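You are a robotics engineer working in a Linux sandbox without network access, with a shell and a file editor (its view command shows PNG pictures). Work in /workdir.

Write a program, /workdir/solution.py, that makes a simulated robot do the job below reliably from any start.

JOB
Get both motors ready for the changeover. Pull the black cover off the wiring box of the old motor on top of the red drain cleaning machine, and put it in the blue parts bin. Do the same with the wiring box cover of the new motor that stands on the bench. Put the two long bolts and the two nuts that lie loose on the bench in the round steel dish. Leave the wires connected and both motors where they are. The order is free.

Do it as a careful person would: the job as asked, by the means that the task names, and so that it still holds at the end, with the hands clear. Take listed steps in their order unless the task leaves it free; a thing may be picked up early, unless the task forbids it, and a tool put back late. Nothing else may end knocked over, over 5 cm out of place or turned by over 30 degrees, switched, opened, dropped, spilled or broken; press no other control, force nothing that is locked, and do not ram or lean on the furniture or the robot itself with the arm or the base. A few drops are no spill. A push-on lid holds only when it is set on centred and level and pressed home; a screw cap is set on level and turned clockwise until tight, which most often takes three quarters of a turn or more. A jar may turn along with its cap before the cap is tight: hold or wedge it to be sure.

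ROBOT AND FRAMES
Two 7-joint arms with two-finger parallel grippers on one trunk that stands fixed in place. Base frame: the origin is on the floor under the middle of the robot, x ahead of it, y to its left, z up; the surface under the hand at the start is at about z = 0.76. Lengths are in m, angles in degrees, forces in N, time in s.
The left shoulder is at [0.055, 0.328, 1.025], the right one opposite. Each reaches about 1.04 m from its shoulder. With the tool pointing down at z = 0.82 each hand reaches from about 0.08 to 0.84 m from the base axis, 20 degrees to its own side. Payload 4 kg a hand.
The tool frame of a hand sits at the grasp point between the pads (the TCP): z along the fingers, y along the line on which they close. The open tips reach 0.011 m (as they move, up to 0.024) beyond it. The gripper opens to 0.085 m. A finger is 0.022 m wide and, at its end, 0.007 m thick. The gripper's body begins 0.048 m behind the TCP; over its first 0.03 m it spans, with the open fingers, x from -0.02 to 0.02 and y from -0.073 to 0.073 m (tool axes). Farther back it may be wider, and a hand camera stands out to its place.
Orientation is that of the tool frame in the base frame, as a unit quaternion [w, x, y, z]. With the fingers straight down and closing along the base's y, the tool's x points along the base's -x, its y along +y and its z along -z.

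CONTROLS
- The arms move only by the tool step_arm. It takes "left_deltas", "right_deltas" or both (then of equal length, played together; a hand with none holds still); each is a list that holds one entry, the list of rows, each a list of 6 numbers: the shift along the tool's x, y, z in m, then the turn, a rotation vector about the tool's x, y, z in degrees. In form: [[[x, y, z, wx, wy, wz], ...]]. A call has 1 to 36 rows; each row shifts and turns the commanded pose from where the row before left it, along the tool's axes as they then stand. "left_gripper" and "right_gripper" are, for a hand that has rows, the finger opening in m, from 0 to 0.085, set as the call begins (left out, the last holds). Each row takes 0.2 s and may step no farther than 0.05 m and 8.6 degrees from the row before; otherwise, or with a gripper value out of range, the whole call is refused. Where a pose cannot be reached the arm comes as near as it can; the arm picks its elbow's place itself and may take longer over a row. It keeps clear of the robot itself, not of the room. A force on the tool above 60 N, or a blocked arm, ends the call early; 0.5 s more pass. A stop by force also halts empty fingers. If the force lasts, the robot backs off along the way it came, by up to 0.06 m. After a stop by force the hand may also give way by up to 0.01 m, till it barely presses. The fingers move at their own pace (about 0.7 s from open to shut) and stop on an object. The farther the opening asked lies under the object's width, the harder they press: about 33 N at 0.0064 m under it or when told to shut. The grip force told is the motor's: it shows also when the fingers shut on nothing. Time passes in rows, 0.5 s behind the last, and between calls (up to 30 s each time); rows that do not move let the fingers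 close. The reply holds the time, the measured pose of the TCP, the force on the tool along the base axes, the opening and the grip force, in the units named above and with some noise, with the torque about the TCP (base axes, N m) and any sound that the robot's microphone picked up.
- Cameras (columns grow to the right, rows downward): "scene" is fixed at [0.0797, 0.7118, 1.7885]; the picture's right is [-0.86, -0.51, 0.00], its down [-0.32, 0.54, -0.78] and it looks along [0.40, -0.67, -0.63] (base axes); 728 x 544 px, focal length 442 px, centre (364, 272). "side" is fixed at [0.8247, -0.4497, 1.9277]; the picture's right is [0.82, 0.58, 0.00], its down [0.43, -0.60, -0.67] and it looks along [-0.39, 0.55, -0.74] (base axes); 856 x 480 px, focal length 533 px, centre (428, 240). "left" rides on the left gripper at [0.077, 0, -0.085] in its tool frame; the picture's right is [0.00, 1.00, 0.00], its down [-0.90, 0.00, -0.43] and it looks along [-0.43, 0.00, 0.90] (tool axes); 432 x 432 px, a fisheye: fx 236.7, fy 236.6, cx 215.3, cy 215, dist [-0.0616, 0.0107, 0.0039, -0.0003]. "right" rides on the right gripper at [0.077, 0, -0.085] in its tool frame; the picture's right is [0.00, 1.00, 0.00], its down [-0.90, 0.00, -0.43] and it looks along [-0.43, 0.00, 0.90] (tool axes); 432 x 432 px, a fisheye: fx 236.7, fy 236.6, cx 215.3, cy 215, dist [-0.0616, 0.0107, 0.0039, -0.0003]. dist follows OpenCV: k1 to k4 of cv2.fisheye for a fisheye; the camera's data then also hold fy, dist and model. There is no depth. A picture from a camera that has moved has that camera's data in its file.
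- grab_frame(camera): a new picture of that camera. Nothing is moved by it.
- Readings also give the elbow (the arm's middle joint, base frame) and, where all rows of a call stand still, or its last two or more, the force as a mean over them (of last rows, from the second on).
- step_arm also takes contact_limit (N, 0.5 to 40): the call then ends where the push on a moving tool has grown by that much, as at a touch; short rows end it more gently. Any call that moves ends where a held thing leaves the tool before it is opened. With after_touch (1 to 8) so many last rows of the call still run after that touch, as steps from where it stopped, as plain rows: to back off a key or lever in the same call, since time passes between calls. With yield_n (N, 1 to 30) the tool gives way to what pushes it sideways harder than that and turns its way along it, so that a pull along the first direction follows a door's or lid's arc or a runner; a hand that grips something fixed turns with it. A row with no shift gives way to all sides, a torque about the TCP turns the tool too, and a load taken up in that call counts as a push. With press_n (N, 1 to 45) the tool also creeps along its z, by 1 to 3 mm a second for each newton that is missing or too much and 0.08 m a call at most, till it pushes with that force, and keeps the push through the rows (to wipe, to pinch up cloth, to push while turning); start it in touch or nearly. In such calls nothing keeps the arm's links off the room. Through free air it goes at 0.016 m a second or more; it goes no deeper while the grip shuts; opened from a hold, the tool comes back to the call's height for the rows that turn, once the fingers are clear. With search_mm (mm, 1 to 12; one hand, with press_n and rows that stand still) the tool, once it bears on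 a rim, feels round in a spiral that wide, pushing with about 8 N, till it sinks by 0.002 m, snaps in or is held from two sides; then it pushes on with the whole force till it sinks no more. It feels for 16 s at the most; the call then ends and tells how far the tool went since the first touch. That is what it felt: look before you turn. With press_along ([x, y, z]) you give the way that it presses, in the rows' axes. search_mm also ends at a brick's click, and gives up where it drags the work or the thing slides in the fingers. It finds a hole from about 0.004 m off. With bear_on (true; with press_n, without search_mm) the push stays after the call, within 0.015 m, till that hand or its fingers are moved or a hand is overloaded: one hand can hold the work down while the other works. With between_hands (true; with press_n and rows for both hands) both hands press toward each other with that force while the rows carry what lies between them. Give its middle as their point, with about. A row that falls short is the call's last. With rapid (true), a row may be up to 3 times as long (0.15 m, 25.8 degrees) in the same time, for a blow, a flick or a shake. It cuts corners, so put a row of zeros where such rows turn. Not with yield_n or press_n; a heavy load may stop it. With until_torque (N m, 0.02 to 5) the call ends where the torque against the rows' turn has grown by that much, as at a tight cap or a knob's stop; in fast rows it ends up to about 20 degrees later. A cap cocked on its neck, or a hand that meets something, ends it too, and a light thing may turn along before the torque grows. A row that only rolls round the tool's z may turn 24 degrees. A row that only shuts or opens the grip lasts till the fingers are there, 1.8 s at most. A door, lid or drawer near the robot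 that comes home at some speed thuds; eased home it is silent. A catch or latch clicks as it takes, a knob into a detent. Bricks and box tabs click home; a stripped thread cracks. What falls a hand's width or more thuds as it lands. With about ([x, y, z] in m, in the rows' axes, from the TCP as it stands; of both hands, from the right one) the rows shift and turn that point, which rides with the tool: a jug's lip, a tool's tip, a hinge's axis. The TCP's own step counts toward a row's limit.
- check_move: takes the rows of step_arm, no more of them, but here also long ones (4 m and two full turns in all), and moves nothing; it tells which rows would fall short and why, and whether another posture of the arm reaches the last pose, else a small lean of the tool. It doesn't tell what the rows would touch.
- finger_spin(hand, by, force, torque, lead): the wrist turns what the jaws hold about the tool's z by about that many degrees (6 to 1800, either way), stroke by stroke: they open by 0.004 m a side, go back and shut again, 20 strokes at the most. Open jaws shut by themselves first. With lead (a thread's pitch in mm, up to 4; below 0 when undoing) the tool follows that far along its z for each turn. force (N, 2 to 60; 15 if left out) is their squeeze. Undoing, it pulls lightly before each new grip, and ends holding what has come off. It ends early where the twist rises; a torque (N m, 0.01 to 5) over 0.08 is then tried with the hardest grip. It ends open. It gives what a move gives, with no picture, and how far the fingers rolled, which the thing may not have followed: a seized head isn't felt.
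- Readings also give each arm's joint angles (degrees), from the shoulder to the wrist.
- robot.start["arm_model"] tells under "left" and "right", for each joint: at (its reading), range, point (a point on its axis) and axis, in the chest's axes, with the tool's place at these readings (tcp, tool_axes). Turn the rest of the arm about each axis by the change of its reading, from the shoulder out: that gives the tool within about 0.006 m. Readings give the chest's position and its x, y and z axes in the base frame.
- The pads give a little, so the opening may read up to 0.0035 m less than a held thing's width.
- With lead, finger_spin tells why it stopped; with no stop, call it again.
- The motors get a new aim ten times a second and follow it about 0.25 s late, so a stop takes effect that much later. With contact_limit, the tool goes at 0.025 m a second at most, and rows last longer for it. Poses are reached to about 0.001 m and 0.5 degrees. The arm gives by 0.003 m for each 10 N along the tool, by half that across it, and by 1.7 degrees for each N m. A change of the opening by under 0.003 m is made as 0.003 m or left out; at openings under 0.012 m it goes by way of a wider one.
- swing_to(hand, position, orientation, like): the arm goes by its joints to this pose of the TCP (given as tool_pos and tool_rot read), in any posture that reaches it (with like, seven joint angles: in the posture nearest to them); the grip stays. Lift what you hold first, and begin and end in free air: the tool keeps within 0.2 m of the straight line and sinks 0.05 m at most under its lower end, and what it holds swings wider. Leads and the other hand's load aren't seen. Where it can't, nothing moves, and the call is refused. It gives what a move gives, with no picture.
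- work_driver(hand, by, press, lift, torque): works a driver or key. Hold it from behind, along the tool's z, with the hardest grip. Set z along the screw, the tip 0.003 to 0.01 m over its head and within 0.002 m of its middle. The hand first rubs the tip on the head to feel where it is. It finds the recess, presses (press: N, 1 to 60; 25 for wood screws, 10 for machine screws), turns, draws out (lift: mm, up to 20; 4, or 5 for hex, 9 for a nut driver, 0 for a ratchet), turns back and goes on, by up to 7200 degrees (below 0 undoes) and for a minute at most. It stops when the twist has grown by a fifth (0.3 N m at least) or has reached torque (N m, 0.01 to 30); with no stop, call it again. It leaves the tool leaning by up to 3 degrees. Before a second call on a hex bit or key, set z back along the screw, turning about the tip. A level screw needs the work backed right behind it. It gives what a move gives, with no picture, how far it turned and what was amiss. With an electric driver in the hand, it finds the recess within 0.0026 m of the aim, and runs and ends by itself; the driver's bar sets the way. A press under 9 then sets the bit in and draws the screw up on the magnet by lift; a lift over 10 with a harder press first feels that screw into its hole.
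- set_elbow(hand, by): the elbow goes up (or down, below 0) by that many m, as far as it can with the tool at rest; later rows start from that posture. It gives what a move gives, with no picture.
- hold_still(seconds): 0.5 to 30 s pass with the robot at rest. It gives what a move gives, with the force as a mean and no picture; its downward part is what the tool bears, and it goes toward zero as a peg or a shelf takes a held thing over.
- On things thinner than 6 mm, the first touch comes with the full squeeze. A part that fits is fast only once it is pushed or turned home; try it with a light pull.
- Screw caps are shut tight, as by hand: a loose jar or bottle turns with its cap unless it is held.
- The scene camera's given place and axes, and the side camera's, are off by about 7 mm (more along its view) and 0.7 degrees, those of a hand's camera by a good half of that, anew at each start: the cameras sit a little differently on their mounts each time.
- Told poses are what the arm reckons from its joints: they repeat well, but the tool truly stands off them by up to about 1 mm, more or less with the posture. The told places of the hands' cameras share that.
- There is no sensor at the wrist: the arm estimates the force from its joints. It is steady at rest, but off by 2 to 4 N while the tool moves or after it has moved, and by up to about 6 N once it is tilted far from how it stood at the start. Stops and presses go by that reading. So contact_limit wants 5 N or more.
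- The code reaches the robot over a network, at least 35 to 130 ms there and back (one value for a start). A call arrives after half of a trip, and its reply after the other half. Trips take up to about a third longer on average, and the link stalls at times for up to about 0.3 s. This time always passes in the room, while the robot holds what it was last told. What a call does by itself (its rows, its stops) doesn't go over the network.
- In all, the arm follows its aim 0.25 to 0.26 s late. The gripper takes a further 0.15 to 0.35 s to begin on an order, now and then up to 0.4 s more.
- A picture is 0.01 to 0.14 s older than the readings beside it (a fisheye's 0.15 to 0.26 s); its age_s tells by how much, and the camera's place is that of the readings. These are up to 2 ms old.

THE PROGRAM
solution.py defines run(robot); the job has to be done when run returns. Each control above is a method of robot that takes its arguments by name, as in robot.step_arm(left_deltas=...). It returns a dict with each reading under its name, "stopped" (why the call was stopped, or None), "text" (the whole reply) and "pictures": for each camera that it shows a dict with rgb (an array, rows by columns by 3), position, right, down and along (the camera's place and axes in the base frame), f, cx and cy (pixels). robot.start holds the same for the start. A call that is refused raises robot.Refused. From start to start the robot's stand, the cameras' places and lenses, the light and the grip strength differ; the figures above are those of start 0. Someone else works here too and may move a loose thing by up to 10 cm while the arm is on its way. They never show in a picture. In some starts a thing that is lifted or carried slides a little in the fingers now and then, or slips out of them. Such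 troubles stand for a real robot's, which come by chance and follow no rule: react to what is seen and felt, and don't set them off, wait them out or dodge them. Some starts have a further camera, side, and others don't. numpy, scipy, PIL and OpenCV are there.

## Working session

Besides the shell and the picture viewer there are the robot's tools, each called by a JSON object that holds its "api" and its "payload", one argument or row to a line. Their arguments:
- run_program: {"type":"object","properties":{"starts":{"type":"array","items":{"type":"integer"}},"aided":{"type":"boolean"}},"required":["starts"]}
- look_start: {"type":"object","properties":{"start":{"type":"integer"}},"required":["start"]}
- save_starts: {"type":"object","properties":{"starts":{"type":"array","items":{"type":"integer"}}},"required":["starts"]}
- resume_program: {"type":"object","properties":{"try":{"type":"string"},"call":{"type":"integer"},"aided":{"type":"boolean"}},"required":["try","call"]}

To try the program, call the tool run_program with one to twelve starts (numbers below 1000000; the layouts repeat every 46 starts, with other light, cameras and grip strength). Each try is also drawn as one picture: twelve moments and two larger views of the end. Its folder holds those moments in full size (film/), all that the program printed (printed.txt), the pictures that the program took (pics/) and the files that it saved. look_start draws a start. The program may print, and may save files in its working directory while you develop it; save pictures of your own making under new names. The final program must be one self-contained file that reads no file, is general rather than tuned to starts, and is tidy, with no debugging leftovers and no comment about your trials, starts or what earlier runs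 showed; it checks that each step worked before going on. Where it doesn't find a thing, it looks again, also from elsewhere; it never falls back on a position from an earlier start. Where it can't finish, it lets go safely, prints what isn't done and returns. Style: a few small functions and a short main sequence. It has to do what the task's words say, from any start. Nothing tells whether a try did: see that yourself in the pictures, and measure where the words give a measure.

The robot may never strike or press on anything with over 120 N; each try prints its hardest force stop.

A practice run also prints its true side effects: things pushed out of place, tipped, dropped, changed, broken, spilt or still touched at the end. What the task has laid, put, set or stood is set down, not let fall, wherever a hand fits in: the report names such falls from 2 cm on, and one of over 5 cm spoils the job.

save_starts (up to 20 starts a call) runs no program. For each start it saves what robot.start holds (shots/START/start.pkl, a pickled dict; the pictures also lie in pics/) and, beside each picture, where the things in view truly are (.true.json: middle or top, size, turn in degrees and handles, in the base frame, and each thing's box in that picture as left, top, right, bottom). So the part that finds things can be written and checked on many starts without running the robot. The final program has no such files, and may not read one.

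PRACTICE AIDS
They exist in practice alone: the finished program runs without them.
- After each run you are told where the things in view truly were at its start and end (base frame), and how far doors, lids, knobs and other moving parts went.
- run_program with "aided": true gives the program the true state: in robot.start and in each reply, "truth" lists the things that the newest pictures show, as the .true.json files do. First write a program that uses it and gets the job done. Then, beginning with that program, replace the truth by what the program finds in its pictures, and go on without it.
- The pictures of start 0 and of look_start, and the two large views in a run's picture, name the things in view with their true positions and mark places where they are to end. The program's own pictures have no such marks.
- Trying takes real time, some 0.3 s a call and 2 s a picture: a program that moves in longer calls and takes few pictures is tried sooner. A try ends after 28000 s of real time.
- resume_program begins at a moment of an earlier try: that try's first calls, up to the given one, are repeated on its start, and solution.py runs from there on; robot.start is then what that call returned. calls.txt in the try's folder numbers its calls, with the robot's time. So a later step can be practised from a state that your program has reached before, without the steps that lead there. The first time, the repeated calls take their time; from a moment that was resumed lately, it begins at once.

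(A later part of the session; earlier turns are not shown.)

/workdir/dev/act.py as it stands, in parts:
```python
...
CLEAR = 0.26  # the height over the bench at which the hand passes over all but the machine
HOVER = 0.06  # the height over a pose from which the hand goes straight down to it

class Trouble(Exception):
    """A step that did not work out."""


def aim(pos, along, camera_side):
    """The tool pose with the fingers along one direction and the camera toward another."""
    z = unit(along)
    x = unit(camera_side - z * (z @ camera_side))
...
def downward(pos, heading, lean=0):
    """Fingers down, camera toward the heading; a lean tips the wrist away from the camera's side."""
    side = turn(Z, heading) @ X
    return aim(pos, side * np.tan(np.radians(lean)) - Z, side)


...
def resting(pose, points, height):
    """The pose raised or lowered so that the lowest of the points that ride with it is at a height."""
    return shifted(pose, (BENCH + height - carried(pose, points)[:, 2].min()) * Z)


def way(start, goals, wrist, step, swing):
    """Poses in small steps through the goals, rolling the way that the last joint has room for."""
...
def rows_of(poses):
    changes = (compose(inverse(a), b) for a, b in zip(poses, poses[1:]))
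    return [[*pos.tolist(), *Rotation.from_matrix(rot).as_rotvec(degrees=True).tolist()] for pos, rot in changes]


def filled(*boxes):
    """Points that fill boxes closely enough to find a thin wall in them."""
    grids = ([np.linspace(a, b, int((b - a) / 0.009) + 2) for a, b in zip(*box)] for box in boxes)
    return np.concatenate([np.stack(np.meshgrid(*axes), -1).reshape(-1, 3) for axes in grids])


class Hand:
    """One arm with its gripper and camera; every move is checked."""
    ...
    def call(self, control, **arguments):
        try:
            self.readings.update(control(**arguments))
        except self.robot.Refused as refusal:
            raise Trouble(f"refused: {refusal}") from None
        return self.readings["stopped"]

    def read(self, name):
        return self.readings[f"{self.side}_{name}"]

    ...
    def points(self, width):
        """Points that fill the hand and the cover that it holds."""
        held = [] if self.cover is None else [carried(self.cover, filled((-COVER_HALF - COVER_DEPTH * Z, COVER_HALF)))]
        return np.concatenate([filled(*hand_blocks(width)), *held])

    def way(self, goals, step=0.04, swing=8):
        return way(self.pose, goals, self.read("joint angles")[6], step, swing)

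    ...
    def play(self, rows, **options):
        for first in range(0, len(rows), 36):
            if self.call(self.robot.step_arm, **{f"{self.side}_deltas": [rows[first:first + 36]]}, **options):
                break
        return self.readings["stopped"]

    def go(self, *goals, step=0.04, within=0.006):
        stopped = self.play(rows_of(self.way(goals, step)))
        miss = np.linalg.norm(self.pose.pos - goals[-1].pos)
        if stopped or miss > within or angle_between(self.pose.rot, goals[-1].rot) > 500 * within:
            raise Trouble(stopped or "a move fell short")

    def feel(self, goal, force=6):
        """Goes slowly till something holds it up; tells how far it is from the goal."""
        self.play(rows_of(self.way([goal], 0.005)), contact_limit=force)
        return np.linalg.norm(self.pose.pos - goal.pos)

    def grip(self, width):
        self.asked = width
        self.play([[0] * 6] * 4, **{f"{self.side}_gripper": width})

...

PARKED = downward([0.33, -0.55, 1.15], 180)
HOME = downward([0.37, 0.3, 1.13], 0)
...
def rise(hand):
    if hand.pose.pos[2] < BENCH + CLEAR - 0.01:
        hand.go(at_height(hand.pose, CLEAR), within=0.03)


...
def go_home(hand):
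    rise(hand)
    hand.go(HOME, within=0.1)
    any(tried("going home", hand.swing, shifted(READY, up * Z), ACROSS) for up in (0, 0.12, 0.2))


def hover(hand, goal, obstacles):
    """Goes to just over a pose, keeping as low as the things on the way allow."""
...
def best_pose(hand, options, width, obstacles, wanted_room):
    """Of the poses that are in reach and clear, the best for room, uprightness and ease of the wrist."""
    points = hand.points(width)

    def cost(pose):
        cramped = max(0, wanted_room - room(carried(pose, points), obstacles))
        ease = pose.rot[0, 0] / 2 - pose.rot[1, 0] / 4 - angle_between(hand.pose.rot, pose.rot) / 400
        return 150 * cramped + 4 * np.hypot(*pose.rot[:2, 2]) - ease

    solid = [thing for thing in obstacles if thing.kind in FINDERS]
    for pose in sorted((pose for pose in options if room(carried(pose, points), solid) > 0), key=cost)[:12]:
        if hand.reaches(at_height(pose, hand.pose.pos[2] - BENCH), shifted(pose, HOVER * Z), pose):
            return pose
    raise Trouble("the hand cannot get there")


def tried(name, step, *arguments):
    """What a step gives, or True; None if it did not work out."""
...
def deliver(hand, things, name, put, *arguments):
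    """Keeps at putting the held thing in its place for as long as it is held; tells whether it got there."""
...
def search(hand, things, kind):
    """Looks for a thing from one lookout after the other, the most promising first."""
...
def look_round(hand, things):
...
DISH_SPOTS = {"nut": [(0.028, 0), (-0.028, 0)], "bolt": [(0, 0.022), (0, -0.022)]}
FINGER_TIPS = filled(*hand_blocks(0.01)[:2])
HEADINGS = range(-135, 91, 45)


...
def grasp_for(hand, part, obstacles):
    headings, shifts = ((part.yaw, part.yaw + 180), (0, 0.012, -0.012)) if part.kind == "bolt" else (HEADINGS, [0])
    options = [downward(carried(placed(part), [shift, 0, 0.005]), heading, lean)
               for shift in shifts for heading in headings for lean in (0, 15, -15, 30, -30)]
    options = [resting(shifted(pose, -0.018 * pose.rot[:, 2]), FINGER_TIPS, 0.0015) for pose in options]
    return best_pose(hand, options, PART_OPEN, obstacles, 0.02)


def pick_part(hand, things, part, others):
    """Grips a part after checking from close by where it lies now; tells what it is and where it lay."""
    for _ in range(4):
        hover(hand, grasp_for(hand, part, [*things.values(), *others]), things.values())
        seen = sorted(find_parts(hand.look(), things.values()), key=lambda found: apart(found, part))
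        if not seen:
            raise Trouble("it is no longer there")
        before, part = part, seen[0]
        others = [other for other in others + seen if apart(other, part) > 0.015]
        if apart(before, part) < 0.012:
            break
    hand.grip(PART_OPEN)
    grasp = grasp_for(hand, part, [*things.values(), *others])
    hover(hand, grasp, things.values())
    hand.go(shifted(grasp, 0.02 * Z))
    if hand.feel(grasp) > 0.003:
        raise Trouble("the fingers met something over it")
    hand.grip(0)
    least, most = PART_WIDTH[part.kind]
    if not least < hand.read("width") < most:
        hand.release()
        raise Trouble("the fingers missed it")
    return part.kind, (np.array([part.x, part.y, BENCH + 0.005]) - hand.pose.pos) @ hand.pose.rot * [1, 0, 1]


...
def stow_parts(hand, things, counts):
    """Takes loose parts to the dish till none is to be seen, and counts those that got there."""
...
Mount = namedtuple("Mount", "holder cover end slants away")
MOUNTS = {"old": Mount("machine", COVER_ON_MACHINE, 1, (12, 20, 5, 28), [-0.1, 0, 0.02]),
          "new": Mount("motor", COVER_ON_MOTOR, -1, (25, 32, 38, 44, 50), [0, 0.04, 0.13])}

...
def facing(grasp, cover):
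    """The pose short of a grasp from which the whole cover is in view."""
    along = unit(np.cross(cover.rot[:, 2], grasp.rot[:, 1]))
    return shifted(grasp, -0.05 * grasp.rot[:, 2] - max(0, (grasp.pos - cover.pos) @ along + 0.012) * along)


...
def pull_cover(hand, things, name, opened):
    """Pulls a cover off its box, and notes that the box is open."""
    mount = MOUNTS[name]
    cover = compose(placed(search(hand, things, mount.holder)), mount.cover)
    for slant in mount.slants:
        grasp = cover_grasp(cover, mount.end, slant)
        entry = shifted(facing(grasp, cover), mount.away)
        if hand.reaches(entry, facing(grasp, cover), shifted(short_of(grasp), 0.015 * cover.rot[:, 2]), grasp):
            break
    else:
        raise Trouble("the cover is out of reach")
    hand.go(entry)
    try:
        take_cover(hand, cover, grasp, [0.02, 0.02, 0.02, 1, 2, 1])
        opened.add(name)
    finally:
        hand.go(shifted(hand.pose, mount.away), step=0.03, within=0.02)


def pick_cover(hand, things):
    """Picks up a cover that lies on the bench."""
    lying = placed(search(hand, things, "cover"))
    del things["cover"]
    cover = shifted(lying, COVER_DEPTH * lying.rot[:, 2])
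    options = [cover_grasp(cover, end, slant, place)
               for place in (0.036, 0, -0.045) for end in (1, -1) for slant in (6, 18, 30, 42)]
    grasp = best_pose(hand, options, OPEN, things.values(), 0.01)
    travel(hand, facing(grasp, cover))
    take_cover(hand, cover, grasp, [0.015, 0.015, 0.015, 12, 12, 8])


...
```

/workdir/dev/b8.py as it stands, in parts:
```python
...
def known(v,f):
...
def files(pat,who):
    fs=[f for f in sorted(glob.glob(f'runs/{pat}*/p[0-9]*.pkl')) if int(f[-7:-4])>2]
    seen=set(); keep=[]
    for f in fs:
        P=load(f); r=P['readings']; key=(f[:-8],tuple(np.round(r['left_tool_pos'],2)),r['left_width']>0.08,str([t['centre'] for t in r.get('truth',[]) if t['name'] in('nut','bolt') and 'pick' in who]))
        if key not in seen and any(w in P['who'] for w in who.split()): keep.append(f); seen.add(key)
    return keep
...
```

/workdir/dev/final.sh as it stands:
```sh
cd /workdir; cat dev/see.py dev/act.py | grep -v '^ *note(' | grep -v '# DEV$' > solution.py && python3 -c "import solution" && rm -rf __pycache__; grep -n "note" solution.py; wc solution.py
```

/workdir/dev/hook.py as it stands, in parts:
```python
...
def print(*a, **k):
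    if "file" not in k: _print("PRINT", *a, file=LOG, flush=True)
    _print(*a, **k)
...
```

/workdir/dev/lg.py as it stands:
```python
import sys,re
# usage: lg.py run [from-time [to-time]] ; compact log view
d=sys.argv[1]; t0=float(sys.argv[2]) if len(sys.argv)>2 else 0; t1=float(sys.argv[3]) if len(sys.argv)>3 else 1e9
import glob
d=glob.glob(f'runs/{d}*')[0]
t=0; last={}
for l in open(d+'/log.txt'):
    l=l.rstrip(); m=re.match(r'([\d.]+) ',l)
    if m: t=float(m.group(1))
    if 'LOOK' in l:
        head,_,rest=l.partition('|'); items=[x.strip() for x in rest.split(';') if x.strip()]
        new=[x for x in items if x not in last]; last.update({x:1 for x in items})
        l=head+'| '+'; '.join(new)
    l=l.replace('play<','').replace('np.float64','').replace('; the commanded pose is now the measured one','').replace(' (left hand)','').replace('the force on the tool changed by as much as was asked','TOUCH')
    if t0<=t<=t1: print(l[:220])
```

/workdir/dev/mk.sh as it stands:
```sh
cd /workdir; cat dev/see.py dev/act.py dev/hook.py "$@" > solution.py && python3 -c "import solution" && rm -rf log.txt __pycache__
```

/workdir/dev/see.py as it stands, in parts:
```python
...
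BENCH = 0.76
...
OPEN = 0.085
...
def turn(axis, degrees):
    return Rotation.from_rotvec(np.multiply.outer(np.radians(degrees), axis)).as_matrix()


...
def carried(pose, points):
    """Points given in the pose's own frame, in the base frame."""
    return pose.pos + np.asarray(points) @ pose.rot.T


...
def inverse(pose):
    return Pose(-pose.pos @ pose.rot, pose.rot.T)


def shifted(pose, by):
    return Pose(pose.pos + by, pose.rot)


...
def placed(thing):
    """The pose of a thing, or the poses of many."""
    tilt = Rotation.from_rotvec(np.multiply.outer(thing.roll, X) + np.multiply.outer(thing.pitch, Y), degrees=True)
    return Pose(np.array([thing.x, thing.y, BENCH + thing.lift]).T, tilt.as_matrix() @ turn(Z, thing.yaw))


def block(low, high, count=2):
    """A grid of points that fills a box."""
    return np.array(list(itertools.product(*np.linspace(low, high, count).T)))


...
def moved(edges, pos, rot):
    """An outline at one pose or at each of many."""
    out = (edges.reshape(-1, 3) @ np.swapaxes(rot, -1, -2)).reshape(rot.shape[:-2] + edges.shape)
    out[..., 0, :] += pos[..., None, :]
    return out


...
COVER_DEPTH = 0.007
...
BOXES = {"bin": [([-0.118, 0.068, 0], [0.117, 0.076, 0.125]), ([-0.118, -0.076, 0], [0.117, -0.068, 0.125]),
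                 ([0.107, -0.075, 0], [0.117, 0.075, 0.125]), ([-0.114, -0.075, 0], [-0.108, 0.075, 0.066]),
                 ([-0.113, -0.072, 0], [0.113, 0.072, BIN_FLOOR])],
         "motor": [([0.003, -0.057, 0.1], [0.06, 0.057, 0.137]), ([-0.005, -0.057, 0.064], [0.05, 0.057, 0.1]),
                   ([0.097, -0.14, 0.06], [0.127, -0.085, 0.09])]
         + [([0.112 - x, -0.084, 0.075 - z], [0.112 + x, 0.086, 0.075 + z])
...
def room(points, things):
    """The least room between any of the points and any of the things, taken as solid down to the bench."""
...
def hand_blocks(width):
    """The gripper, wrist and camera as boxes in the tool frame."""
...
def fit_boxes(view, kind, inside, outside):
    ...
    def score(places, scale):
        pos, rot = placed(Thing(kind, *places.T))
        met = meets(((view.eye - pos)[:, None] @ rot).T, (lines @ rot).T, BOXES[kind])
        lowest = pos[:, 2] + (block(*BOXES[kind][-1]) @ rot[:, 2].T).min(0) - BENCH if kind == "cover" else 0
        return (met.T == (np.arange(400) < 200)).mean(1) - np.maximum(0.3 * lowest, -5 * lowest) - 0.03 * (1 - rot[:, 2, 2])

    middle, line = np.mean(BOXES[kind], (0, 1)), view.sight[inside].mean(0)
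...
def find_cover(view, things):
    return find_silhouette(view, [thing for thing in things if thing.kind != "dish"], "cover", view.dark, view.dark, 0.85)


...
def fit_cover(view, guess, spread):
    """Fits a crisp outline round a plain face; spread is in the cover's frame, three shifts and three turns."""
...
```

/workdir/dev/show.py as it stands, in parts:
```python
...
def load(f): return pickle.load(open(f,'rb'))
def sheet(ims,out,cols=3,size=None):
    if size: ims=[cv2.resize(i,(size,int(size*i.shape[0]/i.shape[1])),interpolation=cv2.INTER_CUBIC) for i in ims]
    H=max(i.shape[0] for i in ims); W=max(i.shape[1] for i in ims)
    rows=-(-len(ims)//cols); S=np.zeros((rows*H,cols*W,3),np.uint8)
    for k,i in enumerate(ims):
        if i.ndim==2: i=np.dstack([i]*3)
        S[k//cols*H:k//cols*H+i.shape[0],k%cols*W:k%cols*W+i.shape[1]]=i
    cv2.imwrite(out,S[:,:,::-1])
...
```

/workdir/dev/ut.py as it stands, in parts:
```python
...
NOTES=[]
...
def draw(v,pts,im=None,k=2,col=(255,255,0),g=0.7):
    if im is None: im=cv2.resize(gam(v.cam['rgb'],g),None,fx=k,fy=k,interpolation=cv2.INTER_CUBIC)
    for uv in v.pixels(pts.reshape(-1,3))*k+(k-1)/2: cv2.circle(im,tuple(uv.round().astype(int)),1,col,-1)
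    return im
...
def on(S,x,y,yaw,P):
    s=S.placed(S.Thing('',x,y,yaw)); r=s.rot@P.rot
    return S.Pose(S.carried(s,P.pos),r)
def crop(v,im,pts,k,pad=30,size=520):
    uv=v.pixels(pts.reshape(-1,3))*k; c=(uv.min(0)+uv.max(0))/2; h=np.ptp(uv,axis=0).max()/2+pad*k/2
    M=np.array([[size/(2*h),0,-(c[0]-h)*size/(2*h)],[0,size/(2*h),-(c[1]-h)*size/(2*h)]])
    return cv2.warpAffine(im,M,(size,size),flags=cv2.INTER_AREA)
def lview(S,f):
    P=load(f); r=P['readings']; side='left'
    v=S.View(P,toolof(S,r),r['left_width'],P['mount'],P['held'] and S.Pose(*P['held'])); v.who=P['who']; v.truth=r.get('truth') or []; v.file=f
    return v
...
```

```bash
cd /workdir; cat dev/b8.py; grep -l "left the tool\|leaves the tool\|slipped" runs/*/log.txt; grep -h -i "held thing" runs/*/log.txt | cut -c1-260 | head -20
```

```text
from ut import *
import see as S; use(S)
from multiprocessing import Pool
cv2.setNumThreads(1)
def known(v,f):
    st=int(f.split('start')[1].split('/')[0]); out={}
    for t in v.truth:
        if 'centre' not in t: continue
        c=t['centre']
        if t['name']=='bolt bin': out['bin']=S.Thing('bin',c[0],c[1],t['yaw']+90)
        if t['name']=='steel parts dish': out['dish']=S.Thing('dish',c[0],c[1],0)
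        if t['name']=='new motor': out['motor']=S.Thing('motor',c[0]-0.094,c[1]+0.004,t['yaw']+90)
    for l in open(f[:-8]+'log.txt'):
        if 'LOOK p001' in l:
            import re
            m=re.search(r'new cover \[([-\d.]+), ([-\d.]+)',l)
            if m and 'motor' not in out: out['motor']=S.Thing('motor',float(m.group(1)),float(m.group(2)),0)
        if l.startswith('    machine'):
            x,y,a=map(float,l.split('[')[1].split(']')[0].split()); out['machine']=S.Thing('machine',x,y,a); break
    return out
def one(f):
    v=lview(S,f); K=known(v,f); out=[]
    if v.tool.rot[2,2]>-0.85: return out
    for k in sys.argv[2:]:
        NOTES.clear(); t0=time.time()
        r=getattr(S,'find_'+k)(v,[K['machine']])
        m=max([n[2] for n in NOTES],default=0)
        out.append((k,f,r,np.array(K[k][1:3]) if k in K else np.array([9,9]),m,v.eye,time.time()-t0))
    return out
def files(pat,who):
    fs=[f for f in sorted(glob.glob(f'runs/{pat}*/p[0-9]*.pkl')) if int(f[-7:-4])>2]
    seen=set(); keep=[]
    for f in fs:
        P=load(f); r=P['readings']; key=(f[:-8],tuple(np.round(r['left_tool_pos'],2)),r['left_width']>0.08,str([t['centre'] for t in r.get('truth',[]) if t['name'] in('nut','bolt') and 'pick' in who]))
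        if key not in seen and any(w in P['who'] for w in who.split()): keep.append(f); seen.add(key)
    return keep
if __name__=='__main__':
    R=sum(Pool(2).map(one,files(sys.argv[1],'survey search put_cover')),[])
    for k in sys.argv[2:]:
        E=[];miss=[]
        for kk,f,r,t,m,eye,dt in R:
            if kk!=k: continue
            if r is None:
                if np.linalg.norm(eye[:2]-t)<0.16: miss.append((f[9:-4],np.round(m,2).tolist()))
                continue
            e=(np.array(r[1:3])-t)*1000
            if np.abs(e).max()>9: print(k,'BAD',f[9:-4],np.round(r[1:],3),e.round(),np.round(m,2),'dist',round(np.linalg.norm(eye[:2]-r[1:3]),2))
            else: E.append([*e,r.yaw,m,dt])
        E=np.array(E); print(k,len(E),'mean',E.mean(0),'std',E.std(0),'min',E.min(0),'max',E.max(0)); print('  miss',miss)
runs/010_start0/log.txt
runs/011_start2/log.txt
runs/013_start12/log.txt
runs/018_start16/log.txt
runs/018_start17/log.txt
runs/018_start21/log.txt
54.1 play<go<travel<search<put_part<stow_parts [ 0.3555 -0.1594  1.0334] w 0.0 26.4 F [-1.5, 1.7, -2.6] q [ 86  38  60  72 -43  81  14] stopped in row 6 (left hand): the held thing left the tool; the commanded pose is now the measured one
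PRINT nut: stopped in row 6 (left hand): the held thing left the tool; the commanded pose is now the measured one
110.1 play<go<hover<put_part<tried<deliver<stow_parts [0.5028 0.081  0.8965] w 0.0 22.9 F [0.7, 0.2, 0.1] q [ 58  42  50  88 -34  66  82] stopped in row 5 (left hand): the held thing left the tool; the commanded pose is now the measured one
PRINT bolt: stopped in row 5 (left hand): the held thing left the tool; the commanded pose is now the measured one
302.5 play<go<take_cover<pull_cover<tried<stow_cover [ 0.3661 -0.2427  0.8746] w 0.0704 0.1 F [-1.1, -2.0, -0.6] q [ 92  60   9 107 116  66 -86] stopped in row 5 (left hand): the held thing left the tool; the commanded pose is now the measured one
PRINT new: stopped in row 5 (left hand): the held thing left the tool; the commanded pose is now the measured one
118.4 play<go<hover<put_part<tried<deliver<stow_parts<tried<persist [0.3774 0.0589 0.8545] w 0.0 29.4 F [-1.5, 0.1, -3.4] q [ 77  38  56 110 -39  54  32] stopped in row 9 (left hand): the held thing left the tool; the commanded pose is now the measured one
PRINT bolt: stopped in row 9 (left hand): the held thing left the tool; the commanded pose is now the measured one
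295.7 play<go<travel<put_cover<tried<deliver<stow_cover [0.4401 0.1008 1.0199] w 0.0704 0.0 F [-0.3, 0.7, 0.7] q [-37   4 -58 124 143 -22 -70] stopped in row 10 (left hand): the held thing left the tool; the commanded pose is now the measured one
PRINT new: stopped in row 10 (left hand): the held thing left the tool; the commanded pose is now the measured one
81.2 play<go<hover<put_part<tried<deliver<stow_parts<tried<persist [0.4592 0.0345 0.8554] w 0.0 23.3 F [0.4, 2.5, 0.6] q [ 68  46  55  93 -42  63   4] stopped in row 8 (left hand): the held thing left the tool; the commanded pose is now the measured one
PRINT nut: stopped in row 8 (left hand): the held thing left the tool; the commanded pose is now the measured one
```

```bash
cd /workdir; python3 - <<'E'
import re
s=open('dev/see.py').read()
s=s.replace("""        return (met.T == (np.arange(400) < 200)).mean(1) - np.maximum(0.3 * lowest, -5 * lowest) - 0.03 * (1 - rot[:, 2, 2])
""","""        unlikely = np.maximum(lowest, -5 * lowest) + 0.0015 * np.hypot(*places[:, 4:].T)
        return (met.T == (np.arange(400) < 200)).mean(1) - unlikely
""")
open('dev/see.py','w').write(s)
E
cat > dev/e1.py <<'E'
from b8 import *
def one(f):
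    v=lview(S,f); K=known(v,f); NOTES.clear()
    for k in ('bin','dish','motor'):
        if k not in K:
            r=getattr(S,'find_'+k)(v,list(K.values()))
            if r: K[k]=r
    NOTES.clear()
    r=S.find_cover(v,list(K.values()))
    T=[(t['name'][:3],t['centre'],t['yaw'],t.get('tilt')) for t in v.truth if 'box cover' in t['name'] and 'centre' in t and t['centre'][2]<0.85]
    return f[5:-4],r and np.array(r[1:]),[np.round(n[2:],2) for n in NOTES],T
if __name__=='__main__':
    fs=[f for f in files(sys.argv[1],'pick_cover') if 'search' in load(f)['who']]
    for r in Pool(2).map(one,fs):
        if r[1] is not None or r[2] or r[3]: print(*r)
E
python3 dev/e1.py 020; python3 dev/e1.py 018_start17
```

```text
020_start15/p008 [  0.559  -0.091 -68.92    0.002   0.698   0.542] [array([0.97, 1.  , 0.9 ])] [('old', [0.558, -0.095, 0.768], 112.0, 174)]
020_start23/p008 [  0.625   0.081 -90.911   0.008  -0.558  11.163] [array([0.97, 0.75, 0.93])] [('old', [0.63, 0.08, 0.763], 90.0, 0)]
018_start17/p032 [  0.478   0.1   -78.728   0.021  -0.9    24.203] [array([0.96, 1.  , 0.8 ])] [('new', [0.486, 0.096, 0.763], -80.0, 0), ('old', [0.47, 0.244, 0.767], -89.0, 0)]
```

```bash
cd /workdir; cp dev/see.py dev/see_v3.py; cp dev/act.py dev/act_v3.py; python3 - <<'E'
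s=open('dev/see.py').read()
s=s.replace("0.0015 * np.hypot(*places[:, 4:].T)","0.003 * np.hypot(*places[:, 4:].T)")
open('dev/see.py','w').write(s)
s=open('dev/e1.py').read()
s=s.replace("fs=[f for f in files(sys.argv[1],'pick_cover') if 'search' in load(f)['who']]","""fs=[];seen=set()
    for f in sorted(glob.glob(f'runs/{sys.argv[1]}*/p[0-9]*.pkl')):
        P=load(f); r=P['readings']
        key=(f[:-8],tuple(np.round(r['left_tool_pos'],2)),str([t['centre'] for t in r.get('truth',[]) if 'box cover' in t['name'] and 'centre' in t]))
        if 'search<pick_cover' in P['who'] and key not in seen: fs.append(f); seen.add(key)""")
open('dev/e1.py','w').write(s)
E
python3 dev/e1.py 020; python3 dev/e1.py 018_start17
```

```text
020_start15/p008 [  0.559  -0.096 -69.915   0.002   0.948   0.191] [array([0.97, 1.  , 0.94])] [('old', [0.558, -0.095, 0.768], 112.0, 174)]
020_start15/p014 [  0.561  -0.096 -68.721   0.001   0.336  -0.163] [array([0.99, 1.  , 0.94])] [('old', [0.558, -0.095, 0.768], 112.0, 174)]
020_start19/p016 None [] [('old', [0.746, 0.245, 0.78], 86.0, 25)]
020_start19/p031 None [] [('old', [0.746, 0.245, 0.78], 86.0, 25)]
020_start23/p008 [ 0.626  0.074 91.915  0.005 -0.143  7.73 ] [array([0.95, 0.8 , 0.9 ])] [('old', [0.63, 0.08, 0.763], 90.0, 0)]
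020_start23/p014 [  0.623   0.077 -91.948   0.011  -2.532  11.783] [array([0.96, 1.  , 0.78]), array([0.95, 0.75, 0.93])] [('old', [0.63, 0.08, 0.763], 90.0, 0)]
018_start17/p032 [  0.484   0.098 102.071   0.      0.01    0.135] [array([0.92, 1.  , 0.76])] [('new', [0.486, 0.096, 0.763], -80.0, 0), ('old', [0.47, 0.244, 0.767], -89.0, 0)]
```

```bash
cd /workdir; python3 - <<'E'
s=open('dev/act.py').read()

s=s.replace('''class Trouble(Exception):
    """A step that did not work out."""
''','''class Trouble(Exception):
    """A step that did not work out."""


class Cramped(Trouble):
    """There is no room for the hand."""
''')
s=s.replace('''    raise Trouble("the hand cannot get there")
''','''    raise Cramped("the hand cannot get there")


def slide_clear(hand, things, thing):
    """Slides a thing toward the open bench under the shut finger tips."""
    low, high = np.array(BOXES[thing.kind][0])
    body, top = (carried(placed(thing), points) for points in (filled((low, high)), block(low, high, 3)[2::3] * [0.6, 0.6, 1]))
    ways = [by for by in 0.07 * turn(Z, np.arange(0, 360, 15))[..., 0] if by[0] > min(-0.01, things["motor"].x - thing.x)]
    by = max(ways, key=lambda by: sum(room(body + share * by, things.values()) for share in (0.3, 0.6, 1)))
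    options = [resting(downward(point, heading, lean), FINGER_TIPS, point[2] - BENCH)
               for point in (top if thing.kind == "cover" else top[4:5]) for heading in HEADINGS for lean in (0, 20, -20)]
    touch = best_pose(hand, options, 0, things.values(), 0.03)
    hand.grip(0)
    hover(hand, touch, things.values())
    hand.feel(resting(touch, FINGER_TIPS, 0.001))
    hand.play(rows_of(hand.way([shifted(hand.pose, by)], 0.005)), press_n=6, press_along=(-Z @ hand.pose.rot).tolist())
    hand.go(shifted(hand.pose, HOVER * Z))


def make_room(hand, things, thing, choose, *arguments):
    """The grasp that is chosen; where there is none, the thing is slid clear for the next try."""
    try:
        return choose(hand, *arguments)
    except Cramped:
        slide_clear(hand, things, thing)
        raise
''')
s=s.replace('''FINGER_TIPS = filled(*hand_blocks(0.01)[:2])
HEADINGS = range(-135, 91, 45)
''','')
s=s.replace('''PARKED = downward(''','''FINGER_TIPS = filled(*hand_blocks(0.01)[:2])
HEADINGS = range(-135, 91, 45)
PARKED = downward(''')
s=s.replace("hover(hand, grasp_for(hand, part, [*things.values(), *others]), things.values())","hover(hand, make_room(hand, things, part, grasp_for, part, [*things.values(), *others]), things.values())")
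s=s.replace('''    lying = placed(search(hand, things, "cover"))
    del things["cover"]
    cover = shifted(lying, COVER_DEPTH * lying.rot[:, 2])
''','''    search(hand, things, "cover")
    lying = things.pop("cover")
    cover = shifted(placed(lying), COVER_DEPTH * placed(lying).rot[:, 2])
''')
s=s.replace("grasp = best_pose(hand, options, OPEN, things.values(), 0.01)","grasp = make_room(hand, things, lying, best_pose, options, OPEN, things.values(), 0.01)")
s=s.replace("(12, 20, 5, 28), [-0.1, 0, 0.02])","(12, 20, 5, 28), [[-0.1, 0, 0.02]])")
s=s.replace("(25, 32, 38, 44, 50), [0, 0.04, 0.13])","(25, 32, 38, 44, 50), [[0, 0.04, 0.14], [0.16, 0.15, 0.16]])")
s=s.replace("entry = shifted(facing(grasp, cover), mount.away)","entry = shifted(facing(grasp, cover), mount.away[0])")
s=s.replace("hand.go(shifted(hand.pose, mount.away), step=0.03, within=0.02)","hand.go(*(shifted(hand.pose, by) for by in mount.away), step=0.03, within=0.02)")
open('dev/act.py','w').write(s)
E
cat > dev/x4.py <<'E'

def truth_of(hand, name):
    hand.call(hand.robot.grab_frame, camera="scene")
    return [(t["centre"], t.get("yaw"), t.get("tilt")) for t in hand.readings.get("truth") or [] if t["name"] == name + " motor box cover"]

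def drop(hand, things, name, where, rng):
    m, d, b = things["machine"], things["dish"], things["bin"]
    x, y = {"tube": (m.x - 0.11, m.y + rng.uniform(-0.1, 0.05)), "dish": (d.x + rng.uniform(0.03, 0.07), d.y + rng.uniform(0, 0.04)),
            "bin": (b.x + rng.uniform(0, 0.05), b.y - 0.12), "binend": (b.x + 0.165, b.y), "indish": (d.x + 0.01, d.y), "open": (b.x + 0.1, b.y - 0.2)}[where]
    head = {"tube": -90, "dish": rng.uniform(-135, 45), "bin": 0, "binend": -90, "indish": -60, "open": -45}[where] + rng.uniform(-15, 15)
    go_home(hand)
    pose = downward([x, y, BENCH + CLEAR], head, 15)
    pose = shifted(pose, (pose.pos - carried(pose, hand.cover.pos)) * [1, 1, 0])
    hand.go(pose, within=0.02)
    pts = hand.points(OPEN)
    low = pose
    while room(carried(low, pts), things.values()) > 0.012 and carried(low, pts)[:, 2].min() > BENCH + 0.04: low = shifted(low, -0.005 * Z)
    hand.go(low, within=0.02); hand.grip(OPEN); hand.cover = None
    rise(hand); go_home(hand)
    print("DROP", name, where, np.round(low.pos, 2), truth_of(hand, name))

def run(robot):
    tried("right arm", Hand(robot, "right").go, PARKED)
    hand, things = Hand(robot, "left"), {}
    look_round(hand, things)
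    rng = np.random.default_rng(int(abs(robot.start["pictures"]["left"]["rgb"].sum())))
    stow_parts(hand, things, {"bolt": 0, "nut": 0})
    places = list(rng.permutation(["tube", "dish", "bin", "binend", "indish"]))
    for name in list(MOUNTS)[::-1]:
        go_home(hand)
        tried(name, pull_cover, hand, things, name, set())
        while places and hand.holding and tried("drop", drop, hand, things, name, places.pop(), rng):
            for attempt in range(4):
                if attempt: tried(name, let_go, hand, things); tried(name, go_home, hand); print("   now", truth_of(hand, name))
                tried(name, pick_cover, hand, things)
                if hand.holding: break
            print("  picked" if hand.holding else "  LOST", attempt)
        deliver(hand, things, name, put_cover)
        if not places: break
E
sh dev/mk.sh dev/x4.py
```

```text
(no output)
```

{"api": "run_program", "payload": {
  "starts": [15,19],
  "aided": true
}}

```text
start 15: the program ran to its end; ended at 423 s after 228 calls; force stops 0; side effects: none; picture: runs/022_start15/film.png
truly, at the start (base frame, m): bolt bin top [0.37, 0.2, 0.764], turned -90.0 degrees; bolt middle [0.33, 0.02, 0.769], turned -90.0 degrees; steel parts dish middle [0.34, -0.12, 0.777], turned -90.0 degrees; bolt middle [0.41, 0.03, 0.769], turned -90.0 degrees; nut middle [0.48, -0.01, 0.764], turned -90.0 degrees; nut middle [0.47, -0.1, 0.764], turned -90.0 degrees; new motor direction switch middle [0.354, -0.32, 0.909], turned to -0.0 degrees (shut -24.0, open 24.0); new motor reset button middle [0.416, -0.236, 0.885], slid to -0.0 (shut 0.0, open 0.003); new motor box cover middle [0.318, -0.325, 0.862], turned -90.0 degrees; new motor middle [0.412, -0.329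, 0.838], turned -90.0 degrees; new motor pulley middle [0.43, -0.459, 0.835], turned to 0.0 degrees (shut 0.0, open 360.0); bolt bin middle [0.37, 0.2, 0.822], turned -90.0 degrees; machine cord middle [0.617, -0.299, 0.846]; old motor hose barb middle [0.7, 0.161, 1.211], turned to -0.0 degrees (shut 0.0, open 3.0); old motor box cover middle [0.686, 0.107, 1.261], turned -96.0 degrees; front motor bolt middle [0.723, 0.102, 1.157], turned -96.0 degrees
truly, at the end (base frame, m): bolt bin top [0.37, 0.2, 0.764], turned -90.0 degrees; bolt middle [0.359, -0.133, 0.78], turned 44.0 degrees; steel parts dish middle [0.34, -0.12, 0.777], turned -90.0 degrees; bolt middle [0.328, -0.103, 0.78], turned 44.0 degrees; nut middle [0.321, -0.139, 0.775], turned -14.0 degrees; nut middle [0.361, -0.099, 0.775], turned -14.0 degrees; old motor box cover middle [0.407, -0.069, 0.781], turned 139.0 degrees; new motor reset button middle [0.416, -0.236, 0.885], slid to -0.0 (shut 0.0, open 0.003); front motor bolt middle [0.723, 0.102, 1.157], turned -96.0 degrees; drain cleaning machine middle [0.799, 0.085, 1.039], turned -94.0 degrees; folding handle middle [0.788, -0.074, 1.116], turned to -0.0 degrees (shut 0.0, open 180.0); black wire middle [0.692, 0.092, 1.246]; cable drum middle [0.796, 0.078, 0.967], turned to 0.0 degrees (shut 0.0, open 360.0); belt guard middle [0.784, -0.029, 1.178], turned -96.0 degrees; new motor direction switch middle [0.354, -0.32, 0.909], turned to 0.0 degrees (shut -24.0, open 24.0); old motor hose barb middle [0.7, 0.161, 1.211], turned to 0.0 degrees (shut 0.0, open 3.0)
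truly, parts that move: new motor direction switch turns from -24 (shut) to 24 (open) degrees: -0 at the start, -0 to -0 on the way, 0 at the end; new motor reset button slides from 0 (shut) to 3 (open) mm: -0 at the start, -0 to -0 on the way, -0 at the end; new motor pulley turns from 0 (shut) to 360 (open) degrees: 0 at the start, 0 to 0 on the way, -0 at the end; old motor hose barb turns from 0 (shut) to 3 (open) degrees: -0 at the start, -0 to -0 on the way, 0 at the end; old motor direction switch turns from -24 (shut) to 24 (open) degrees: 0 at the start, 0 to 0 on the way, 0 at the end; old motor reset button slides from 0 (shut) to 3 (open) mm: -0 at the start, -0 to -0 on the way, -0 at the end; pliers handle turns from 0 (shut) to 28 (open) degrees: 0 at the start, 0 to 0 on the way, 0 at the end; folding handle turns from 0 (shut) to 180 (open) degrees: -0 at the start, -0 to -0 on the way, -0 at the end
new: the cover did not come off
DROP old dish [ 0.42 -0.11  0.82] [([0.406, -0.07, 0.781], 141.0, 27)]
old: the hand cannot get there
   now [([0.407, -0.069, 0.781], 140.0, 26)]
old: the hand cannot get there
   now [([0.407, -0.069, 0.781], 139.0, 26)]
old: the hand cannot get there
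   now [([0.407, -0.069, 0.781], 139.0, 26)]
old: the hand cannot get there
  LOST 3

start 19: the program ran to its end; ended at 545 s after 332 calls; force stops 0; side effects: none; picture: runs/022_start19/film.png
truly, at the start (base frame, m): bolt bin top [0.42, 0.25, 0.764], turned -90.0 degrees; bolt middle [0.38, 0.07, 0.769], turned -90.0 degrees; steel parts dish middle [0.39, -0.07, 0.777], turned -90.0 degrees; bolt middle [0.46, 0.08, 0.769], turned -90.0 degrees; nut middle [0.53, 0.04, 0.764], turned -90.0 degrees; nut middle [0.52, -0.05, 0.764], turned -90.0 degrees; new motor direction switch middle [0.404, -0.27, 0.909], turned to -0.0 degrees (shut -24.0, open 24.0); new motor box cover middle [0.368, -0.275, 0.862], turned -90.0 degrees; new motor reset button middle [0.466, -0.186, 0.885], slid to -0.0 (shut 0.0, open 0.003); new motor middle [0.462, -0.279, 0.838], turned -90.0 degrees; new motor pulley middle [0.48, -0.409, 0.835], turned to 0.0 degrees (shut 0.0, open 360.0); bolt bin middle [0.42, 0.25, 0.822], turned -90.0 degrees; machine cord middle [0.667, -0.249, 0.846]; old motor box cover middle [0.736, 0.157, 1.261], turned -96.0 degrees; nut driver middle [0.35, -0.56, 0.775], turned -90.0 degrees; front motor bolt middle [0.773, 0.152, 1.157], turned -96.0 degrees
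truly, at the end (base frame, m): bolt bin top [0.408, 0.254, 0.764], turned -92.0 degrees; bolt middle [0.384, -0.127, 0.78], turned 89.0 degrees; steel parts dish middle [0.362, -0.131, 0.777], turned -94.0 degrees; bolt middle [0.341, -0.126, 0.78], turned 89.0 degrees; nut middle [0.362, -0.157, 0.775], turned 31.0 degrees; nut middle [0.362, -0.101, 0.775], turned 30.0 degrees; bolt bin middle [0.408, 0.254, 0.822], turned -92.0 degrees; new motor box cover middle [0.37, 0.249, 0.767], turned -174.0 degrees; old motor box cover middle [0.405, 0.065, 0.763], turned -161.0 degrees; green wire middle [0.746, 0.164, 1.246]; black wire middle [0.742, 0.142, 1.246]; white wire middle [0.751, 0.142, 1.237]; new motor direction switch middle [0.404, -0.27, 0.909], turned to 0.0 degrees (shut -24.0, open 24.0); new motor pulley middle [0.48, -0.409, 0.835], turned to -0.0 degrees (shut 0.0, open 360.0); nut driver middle [0.35, -0.56, 0.775], turned -90.0 degrees; old motor cord locknut middle [0.754, 0.104, 1.247], turned to 0.0 degrees (shut 0.0, open 3.0)
truly, parts that move: new motor direction switch turns from -24 (shut) to 24 (open) degrees: -0 at the start, -0 to -0 on the way, 0 at the end; new motor reset button slides from 0 (shut) to 3 (open) mm: -0 at the start, -0 to -0 on the way, -0 at the end; new motor pulley turns from 0 (shut) to 360 (open) degrees: 0 at the start, 0 to 0 on the way, -0 at the end; old motor direction switch turns from -24 (shut) to 24 (open) degrees: 0 at the start, 0 to 0 on the way, 0 at the end; motor plate turns from 0 (shut) to 0 (open) degrees: -0 at the start, -0 to -0 on the way, -0 at the end; guard clip bar turns from 0 (shut) to 0 (open) degrees: -0 at the start, -0 to -0 on the way, -0 at the end; cable drum turns from 0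 (shut) to 360 (open) degrees: -0 at the start, -0 to -0 on the way, -0 at the end; folding handle turns from 0 (shut) to 180 (open) degrees: -0 at the start, -0 to -0 on the way, -0 at the end
nut: stopped in row 7 (left hand): the held thing left the tool; the commanded pose is now the measured one
DROP new dish [ 0.39 -0.13  0.82] [([0.407, -0.088, 0.791], -110.0, 23)]
  picked 0
DROP new tube [0.64 0.24 1.02] [([0.632, 0.205, 0.763], -98.0, 0)]
new: the hand cannot get there
   now [([0.603, 0.153, 0.763], -97.0, 0)]
new: no cover is to be seen
   now [([0.603, 0.153, 0.763], -97.0, 0)]
  picked 2
drop: stopped in row 8 (left hand): the held thing left the tool; the commanded pose is now the measured one
DROP old bin [0.46 0.13 0.91] [([0.443, 0.133, 0.763], -179.0, 0)]
old: the hand cannot get there
   now [([0.44, 0.103, 0.763], -174.0, 0)]
old: the hand cannot get there
   now [([0.46, 0.064, 0.763], -170.0, 0)]
  picked 2
drop: stopped in row 6 (left hand): the held thing left the tool; the commanded pose is now the measured one
```

```bash
cd /workdir; python3 dev/lg.py 022_start15 | grep -n -A32 "go<pull_cover" | sed -n 1,40p | cut -c1-210
```

```text
281:220.6 go<pull_cover<tried [ 0.2781 -0.2388  1.0113] w 0.0853 0.1 F [0.2, -2.7, 2.7] q [101  38  15 125 -47 -62  88]
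282-222.6 go<take_cover<pull_cover<tried [ 0.2785 -0.2793  0.8707] w 0.0853 0.1 F [0.5, -3.2, 2.2] q [ 94  61   6 115 -45 -75  81]
283-    LOOK p024 take_cover<pull_cover<tried | 
284-    cover [ 0.0088  0.0035  0.0124 -0.7333 -1.4829 -0.0728] 0.47158635
285-225.2 go<take_cover<pull_cover<tried [ 0.2645 -0.2714  0.8702] w 0.0853 0.0 F [0.2, -1.2, 1.9] q [ 94  61   2 115 -50 -77  84]
286-    LOOK p025 take_cover<pull_cover<tried | 
287-    cover [ 0.0002  0.0011  0.0018 -0.0501 -0.3008  0.3439] 0.5213126
288-    plain 0.040269136
289-227.8 go<take_cover<pull_cover<tried [ 0.2798 -0.334   0.8661] w 0.0853 0.1 F [-1.4, -1.5, 1.8] q [ 93  63   4 102 -51 -70  91]
290-229.7 feel<take_cover<pull_cover<tried [ 0.2988 -0.3538  0.862 ] w 0.0853 0.1 F [-2.4, -2.2, 2.2] q [ 91  64   4  98 -49 -67  93]
291-231.7 grip<take_cover<pull_cover<tried [ 0.296  -0.3541  0.8617] w 0.0699 0.0 F [-5.8, -2.7, -0.3] q [ 91  64   5  98 -49 -67  92]
292-233.5 grip<take_cover<pull_cover<tried [ 0.2989 -0.3535  0.8623] w 0.0848 0.1 F [-1.7, -1.1, 2.1] q [ 91  65   4  98 -49 -67  92]
293-234.3 go<take_cover<pull_cover<tried [ 0.2768 -0.3543  0.8664] w 0.0848 0.0 F [-3.1, -3.3, 2.1] q [ 93  64   4  99 -51 -68  94]
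294:237.4 go<pull_cover<tried [ 0.4377 -0.2056  1.0259] w 0.0848 0.0 F [-2.6, -2.7, 1.5] q [ 70  36   8 123 -21 -61  85]
295-PRINT new: the cover did not come off
296-238.8 grip<let_go<tried<deliver [ 0.4377 -0.2057  1.026 ] w 0.0848 0.0 F [-3.7, -2.6, 1.4] q [ 70  36   8 123 -21 -61  86]
297-245.7 go<go_home [0.3693 0.3003 1.1311] w 0.0848 0.2 F [-0.3, -2.0, 1.2] q [ -55   39 -114   90 -144 -105  125]
298-260.2 swing<tried<go_home [0.3997 0.1201 1.1298] w 0.0848 0.1 F [-0.4, -2.1, 0.5] q [ 73  15  57  80 -13  92  12]
299-265.6 go<travel<search<pull_cover<tried [0.43   0.1992 1.1705] w 0.0848 0.1 F [-1.2, 1.4, 1.9] q [  56  -11   -1  118   60   62 -176]
300-    LOOK p026 search<pull_cover<tried | 
301-    machine [ 0.6903  0.1101 -5.1562] 0.6055009
302:271.2 go<pull_cover<tried [0.5375 0.092  1.2879] w 0.0848 0.0 F [-3.7, -1.3, 1.8] q [ -60  -28  -87  103   61   30 -169]
303-273.1 go<take_cover<pull_cover<tried [0.6362 0.0891 1.2666] w 0.0848 0.0 F [-3.7, -1.2, 0.4] q [ -85  -38  -93   96   43   14 -157]
304-    LOOK p027 take_cover<pull_cover<tried | 
305-    cover [-0.0021 -0.0001  0.0069  0.5991 -0.5216 -0.3507] 0.447124
306-275.7 go<take_cover<pull_cover<tried [0.6308 0.0881 1.2669] w 0.0848 0.0 F [-2.7, -0.7, 2.0] q [ -84  -37  -94   95   43   16 -156]
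307-    LOOK p028 take_cover<pull_cover<tried | 
308-    cover [ 0.0024 -0.0006  0.0038  0.2272 -0.6315 -0.4114] 0.39147696
309-    plain 0.03071939
310-278.8 go<take_cover<pull_cover<tried [0.6521 0.1403 1.2781] w 0.0848 0.0 F [-1.5, -2.1, 0.4] q [ -88  -34  -92   97   43   10 -153]
311-280.6 feel<take_cover<pull_cover<tried [0.679  0.145  1.2726] w 0.0848 0.2 F [-3.4, -1.1, 2.0] q [ -95  -36  -96   94   42    9 -152]
312-282.4 grip<take_cover<pull_cover<tried [0.6787 0.1451 1.2725] w 0.08 35.6 F [-3.6, -1.5, 2.0] q [ -94  -36  -96   94   42    9 -152]
313-284.1 feel<take_cover<pull_cover<tried [0.6595 0.1462 1.2774] w 0.08 35.1 F [-1.0, -3.5, 0.9] q [ -90  -35  -93   96   42   10 -152]
314:285.5 go<pull_cover<tried [0.5598 0.1472 1.2972] w 0.08 34.9 F [-1.7, -2.4, 0.5] q [ -64  -33  -76  105   44   17 -151]
315-289.3 go<go_home<drop<tried [0.3696 0.2994 1.1308] w 0.08 35.2 F [-1.8, -0.8, 1.1] q [-4  0 -9 91  0 89 -5]
316-293.6 swing<tried<go_home<drop<tried [0.3995 0.1192 1.1306] w 0.08 35.1 F [-1.3, 0.5, 0.3] q [ 74  16  58  79 -13  92  13]
317-296.4 go<drop<tried [ 0.4165 -0.1049  1.0214] w 0.08 35.1 F [-1.4, -2.7, 0.1] q [ 86  33  54  80 -25  65  -5]
318-299.1 go<drop<tried [ 0.4158 -0.1076  0.8194] w 0.08 35.2 F [-0.1, -1.7, 2.2] q [ 80  46  42  96 -39  38   4]
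319-300.7 grip<drop<tried [ 0.4158 -0.1076  0.8194] w 0.0853 0.0 F [-0.4, -1.3, 3.1] q [ 80  46  42  96 -39  38   4]
320-303.3 go<rise<drop<tried [ 0.4157 -0.1067  1.0191] w 0.0853 0.0 F [-2.3, -1.0, 0.0] q [ 86  33  54  80 -25  65  -6]
```

```bash
cd /workdir; python3 dev/lg.py 022_start15 | grep -A32 "DROP old" | cut -c1-210
```

```text
PRINT DROP old dish [ 0.42 -0.11  0.82] [([0.406, -0.07, 0.781], 141.0, 27)]
311.9 go<travel<search<pick_cover<tried [0.4209 0.1001 1.0498] w 0.0853 0.1 F [-1.8, 0.1, 1.9] q [ 52  13  45 100 -36  71  94]
    LOOK p029 search<pick_cover<tried | nut [0.322, -0.139, 0.775] -14.0/0; nut [0.361, -0.099, 0.775] -14.0/0; old cover [0.406, -0.07, 0.781] 141.0/27
    cover [  0.4051  -0.0757 -38.5924   0.0041  -2.3415  -1.7175] 0.9856664460258386 1.0 0.8651129382147481
316.9 grip<slide_clear<make_room<pick_cover<tried [0.4209 0.1001 1.05  ] w 0.0 30.9 F [-1.8, 0.1, 1.8] q [ 52  12  45 100 -36  71  94]
321.2 go<hover<slide_clear<make_room<pick_cover<tried [ 0.4465 -0.079   0.8569] w 0.0 31.0 F [-0.7, -1.9, 2.4] q [ 75  55  60  78 -48  74 -13]
324.5 feel<slide_clear<make_room<pick_cover<tried [ 0.4479 -0.0791  0.8038] w 0.0 31.0 F [-1.4, 0.7, 1.1] q [ 74  59  57  80 -51  68 -11] stopped in row 13: TOUCH; the commanded pose now lies on the row's line,
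327.9 slide_clear<make_room<pick_cover<tried [ 0.4967 -0.0308  0.7867] w 0.0 31.4 F [-1.3, -2.5, 3.4] q [ 67  60  55  80 -51  66  -4]
328.9 go<slide_clear<make_room<pick_cover<tried [ 0.4959 -0.0309  0.8466] w 0.0 31.7 F [-0.4, -1.6, -2.0] q [ 67  55  57  78 -47  72  -7]
PRINT old: the hand cannot get there
331.3 go<rise<let_go<tried [ 0.4954 -0.0315  1.0193] w 0.0 31.0 F [0.2, -1.6, 1.5] q [ 66  46  63  61 -40  93 -15]
334.5 grip<let_go<tried [ 0.4955 -0.031   1.0198] w 0.0853 0.0 F [-0.7, -2.4, 1.9] q [ 66  46  63  60 -40  93 -15]
337.4 go<go_home<tried [0.3693 0.3002 1.1295] w 0.0853 0.1 F [-1.6, -1.1, 0.1] q [ 88  -9  73  93   9  89 -15]
339.6 swing<tried<go_home<tried [0.4006 0.1203 1.1301] w 0.0853 0.0 F [-3.1, -2.3, 2.0] q [ 74  16  58  79 -13  92  13]
PRINT    now [([0.407, -0.069, 0.781], 140.0, 26)]
342.4 go<travel<search<pick_cover<tried [0.4191 0.0997 1.0497] w 0.0853 0.0 F [-0.7, -2.4, 2.8] q [ 52  12  46 101 -36  71  95]
    LOOK p030 search<pick_cover<tried | old cover [0.407, -0.069, 0.781] 140.0/26
    cover [  0.4063  -0.0741 -39.0069   0.009   -1.0261  -0.2096] 0.9616378525973117 1.0 0.8573906462457779
347.4 grip<slide_clear<make_room<pick_cover<tried [0.419  0.0997 1.0498] w 0.0 30.3 F [-0.5, -2.6, 2.9] q [ 52  12  46 101 -36  71  95]
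351.2 go<travel<hover<slide_clear<make_room<pick_cover<tried [ 0.4495 -0.0779  0.8607] w 0.0 30.8 F [-0.8, -0.9, 2.6] q [ 74  54  57  77 -45  73 -15]
354.8 feel<slide_clear<make_room<pick_cover<tried [ 0.4499 -0.0778  0.8024] w 0.0 30.5 F [-0.2, -0.7, 2.9] q [ 73  58  54  80 -49  66 -12] stopped in row 15: TOUCH; the commanded pose now lies on the row's line
358.2 slide_clear<make_room<pick_cover<tried [ 0.4977 -0.0292  0.7872] w 0.0 30.7 F [-0.4, -2.7, 1.5] q [ 66  59  52  80 -49  64  -6]
359.2 go<slide_clear<make_room<pick_cover<tried [ 0.4975 -0.029   0.8471] w 0.0 30.6 F [-1.1, -0.4, 3.0] q [ 66  54  54  78 -44  70  -9]
PRINT old: the hand cannot get there
360.8 go<rise<let_go<tried [ 0.4979 -0.0293  1.0206] w 0.0 29.9 F [-1.7, -1.2, 0.2] q [ 65  45  60  60 -38  93 -16]
363.3 grip<let_go<tried [ 0.498  -0.0293  1.0204] w 0.0848 0.0 F [-0.4, -1.2, 0.2] q [ 64  45  60  60 -38  93 -16]
366.1 go<go_home<tried [0.3708 0.3002 1.1296] w 0.0848 0.1 F [-2.6, -2.7, 1.3] q [ 86  -8  72  93   8  89 -14]
368.3 swing<tried<go_home<tried [0.4    0.1201 1.1296] w 0.0848 0.0 F [-0.5, 1.0, 1.9] q [ 74  16  60  79 -14  93  14]
PRINT    now [([0.407, -0.069, 0.781], 139.0, 26)]
371.1 go<travel<search<pick_cover<tried [0.4202 0.0998 1.0506] w 0.0848 0.0 F [-1.2, -1.3, 4.0] q [ 52  12  44 101 -36  70  94]
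    LOOK p031 search<pick_cover<tried | old cover [0.407, -0.069, 0.781] 139.0/26
    cover [  0.4042  -0.0756 -40.3514   0.0008  -0.7609   0.4597] 0.9722751626009973 1.0 0.8745945366733957
376.1 grip<slide_clear<make_room<pick_cover<tried [0.4202 0.0996 1.0503] w 0.0 30.5 F [-0.7, -1.8, 3.0] q [ 51  12  44 101 -36  70  94]
```

```bash
cd /workdir; cat > dev/e2.py <<'E'
from b8 import *
import re
def true_cover(f,name):
    txt=open(f[:-8]+'log.txt').read()
    st=int(f.split('start')[1].split('/')[0])%46
    L=st%5 if st<30 else {30:1,31:2,34:2,32:3,35:3}.get(st,4)
    dx,dy=[(0,0),(.05,.1),(.1,.05),(.05,0),(.05,.05)][L]
    return on(S,0.686+dx,0.107+dy,-6,S.COVER_ON_MACHINE) if name=='old' else on(S,0.318+dx,-0.325+dy,0,S.COVER_ON_MOTOR)
if __name__=='__main__':
    ims=[]
    for f in sys.argv[1:]:
        v=lview(S,f); name='old' if v.tool.pos[2]>1.1 else 'new'; P=true_cover(f,name)
        g=S.shifted(P,np.array([0.003,-0.002,0.0]))
        c,m=S.fit_cover(v,g,[0.02,0.02,0.02,1,2,1]); print(f,S.carried(S.inverse(P),c.pos),m,S.fit_cover(v,P,[0.003,0.003,0.003,1,2,1]) [1],NOTES[-1])
        im=draw(v,S.moved(S.COVER_EDGES,*c)[:,0],k=3,col=(255,0,0),g=0.5); im=draw(v,S.moved(S.COVER_EDGES,*P)[:,0],im,k=3,col=(0,255,0))
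        pts=S.moved(S.COVER_EDGES,*c)[:,0]
        ims+=[crop(v,im,pts,3,40,640),crop(v,cv2.resize(gam(v.cam['rgb'],0.5),None,fx=3,fy=3,interpolation=cv2.INTER_CUBIC),pts,3,40,640)]
    sheet(ims,'v/a.png',2)
E
python3 dev/e2.py runs/022_start15/p024.pkl runs/022_start15/p025.pkl
```

```text
runs/022_start15/p024.pkl [0.    0.001 0.003] 0.49704194 0.49741414 ('cover', array([ 0.   ,  0.001,  0.003,  0.256, -1.209, -0.309]), np.float32(0.49741414))
runs/022_start15/p025.pkl [0.    0.002 0.002] 0.520261 0.5336683 ('cover', array([-0.   ,  0.002,  0.003,  0.399, -1.286, -0.008]), np.float32(0.5336683))
```

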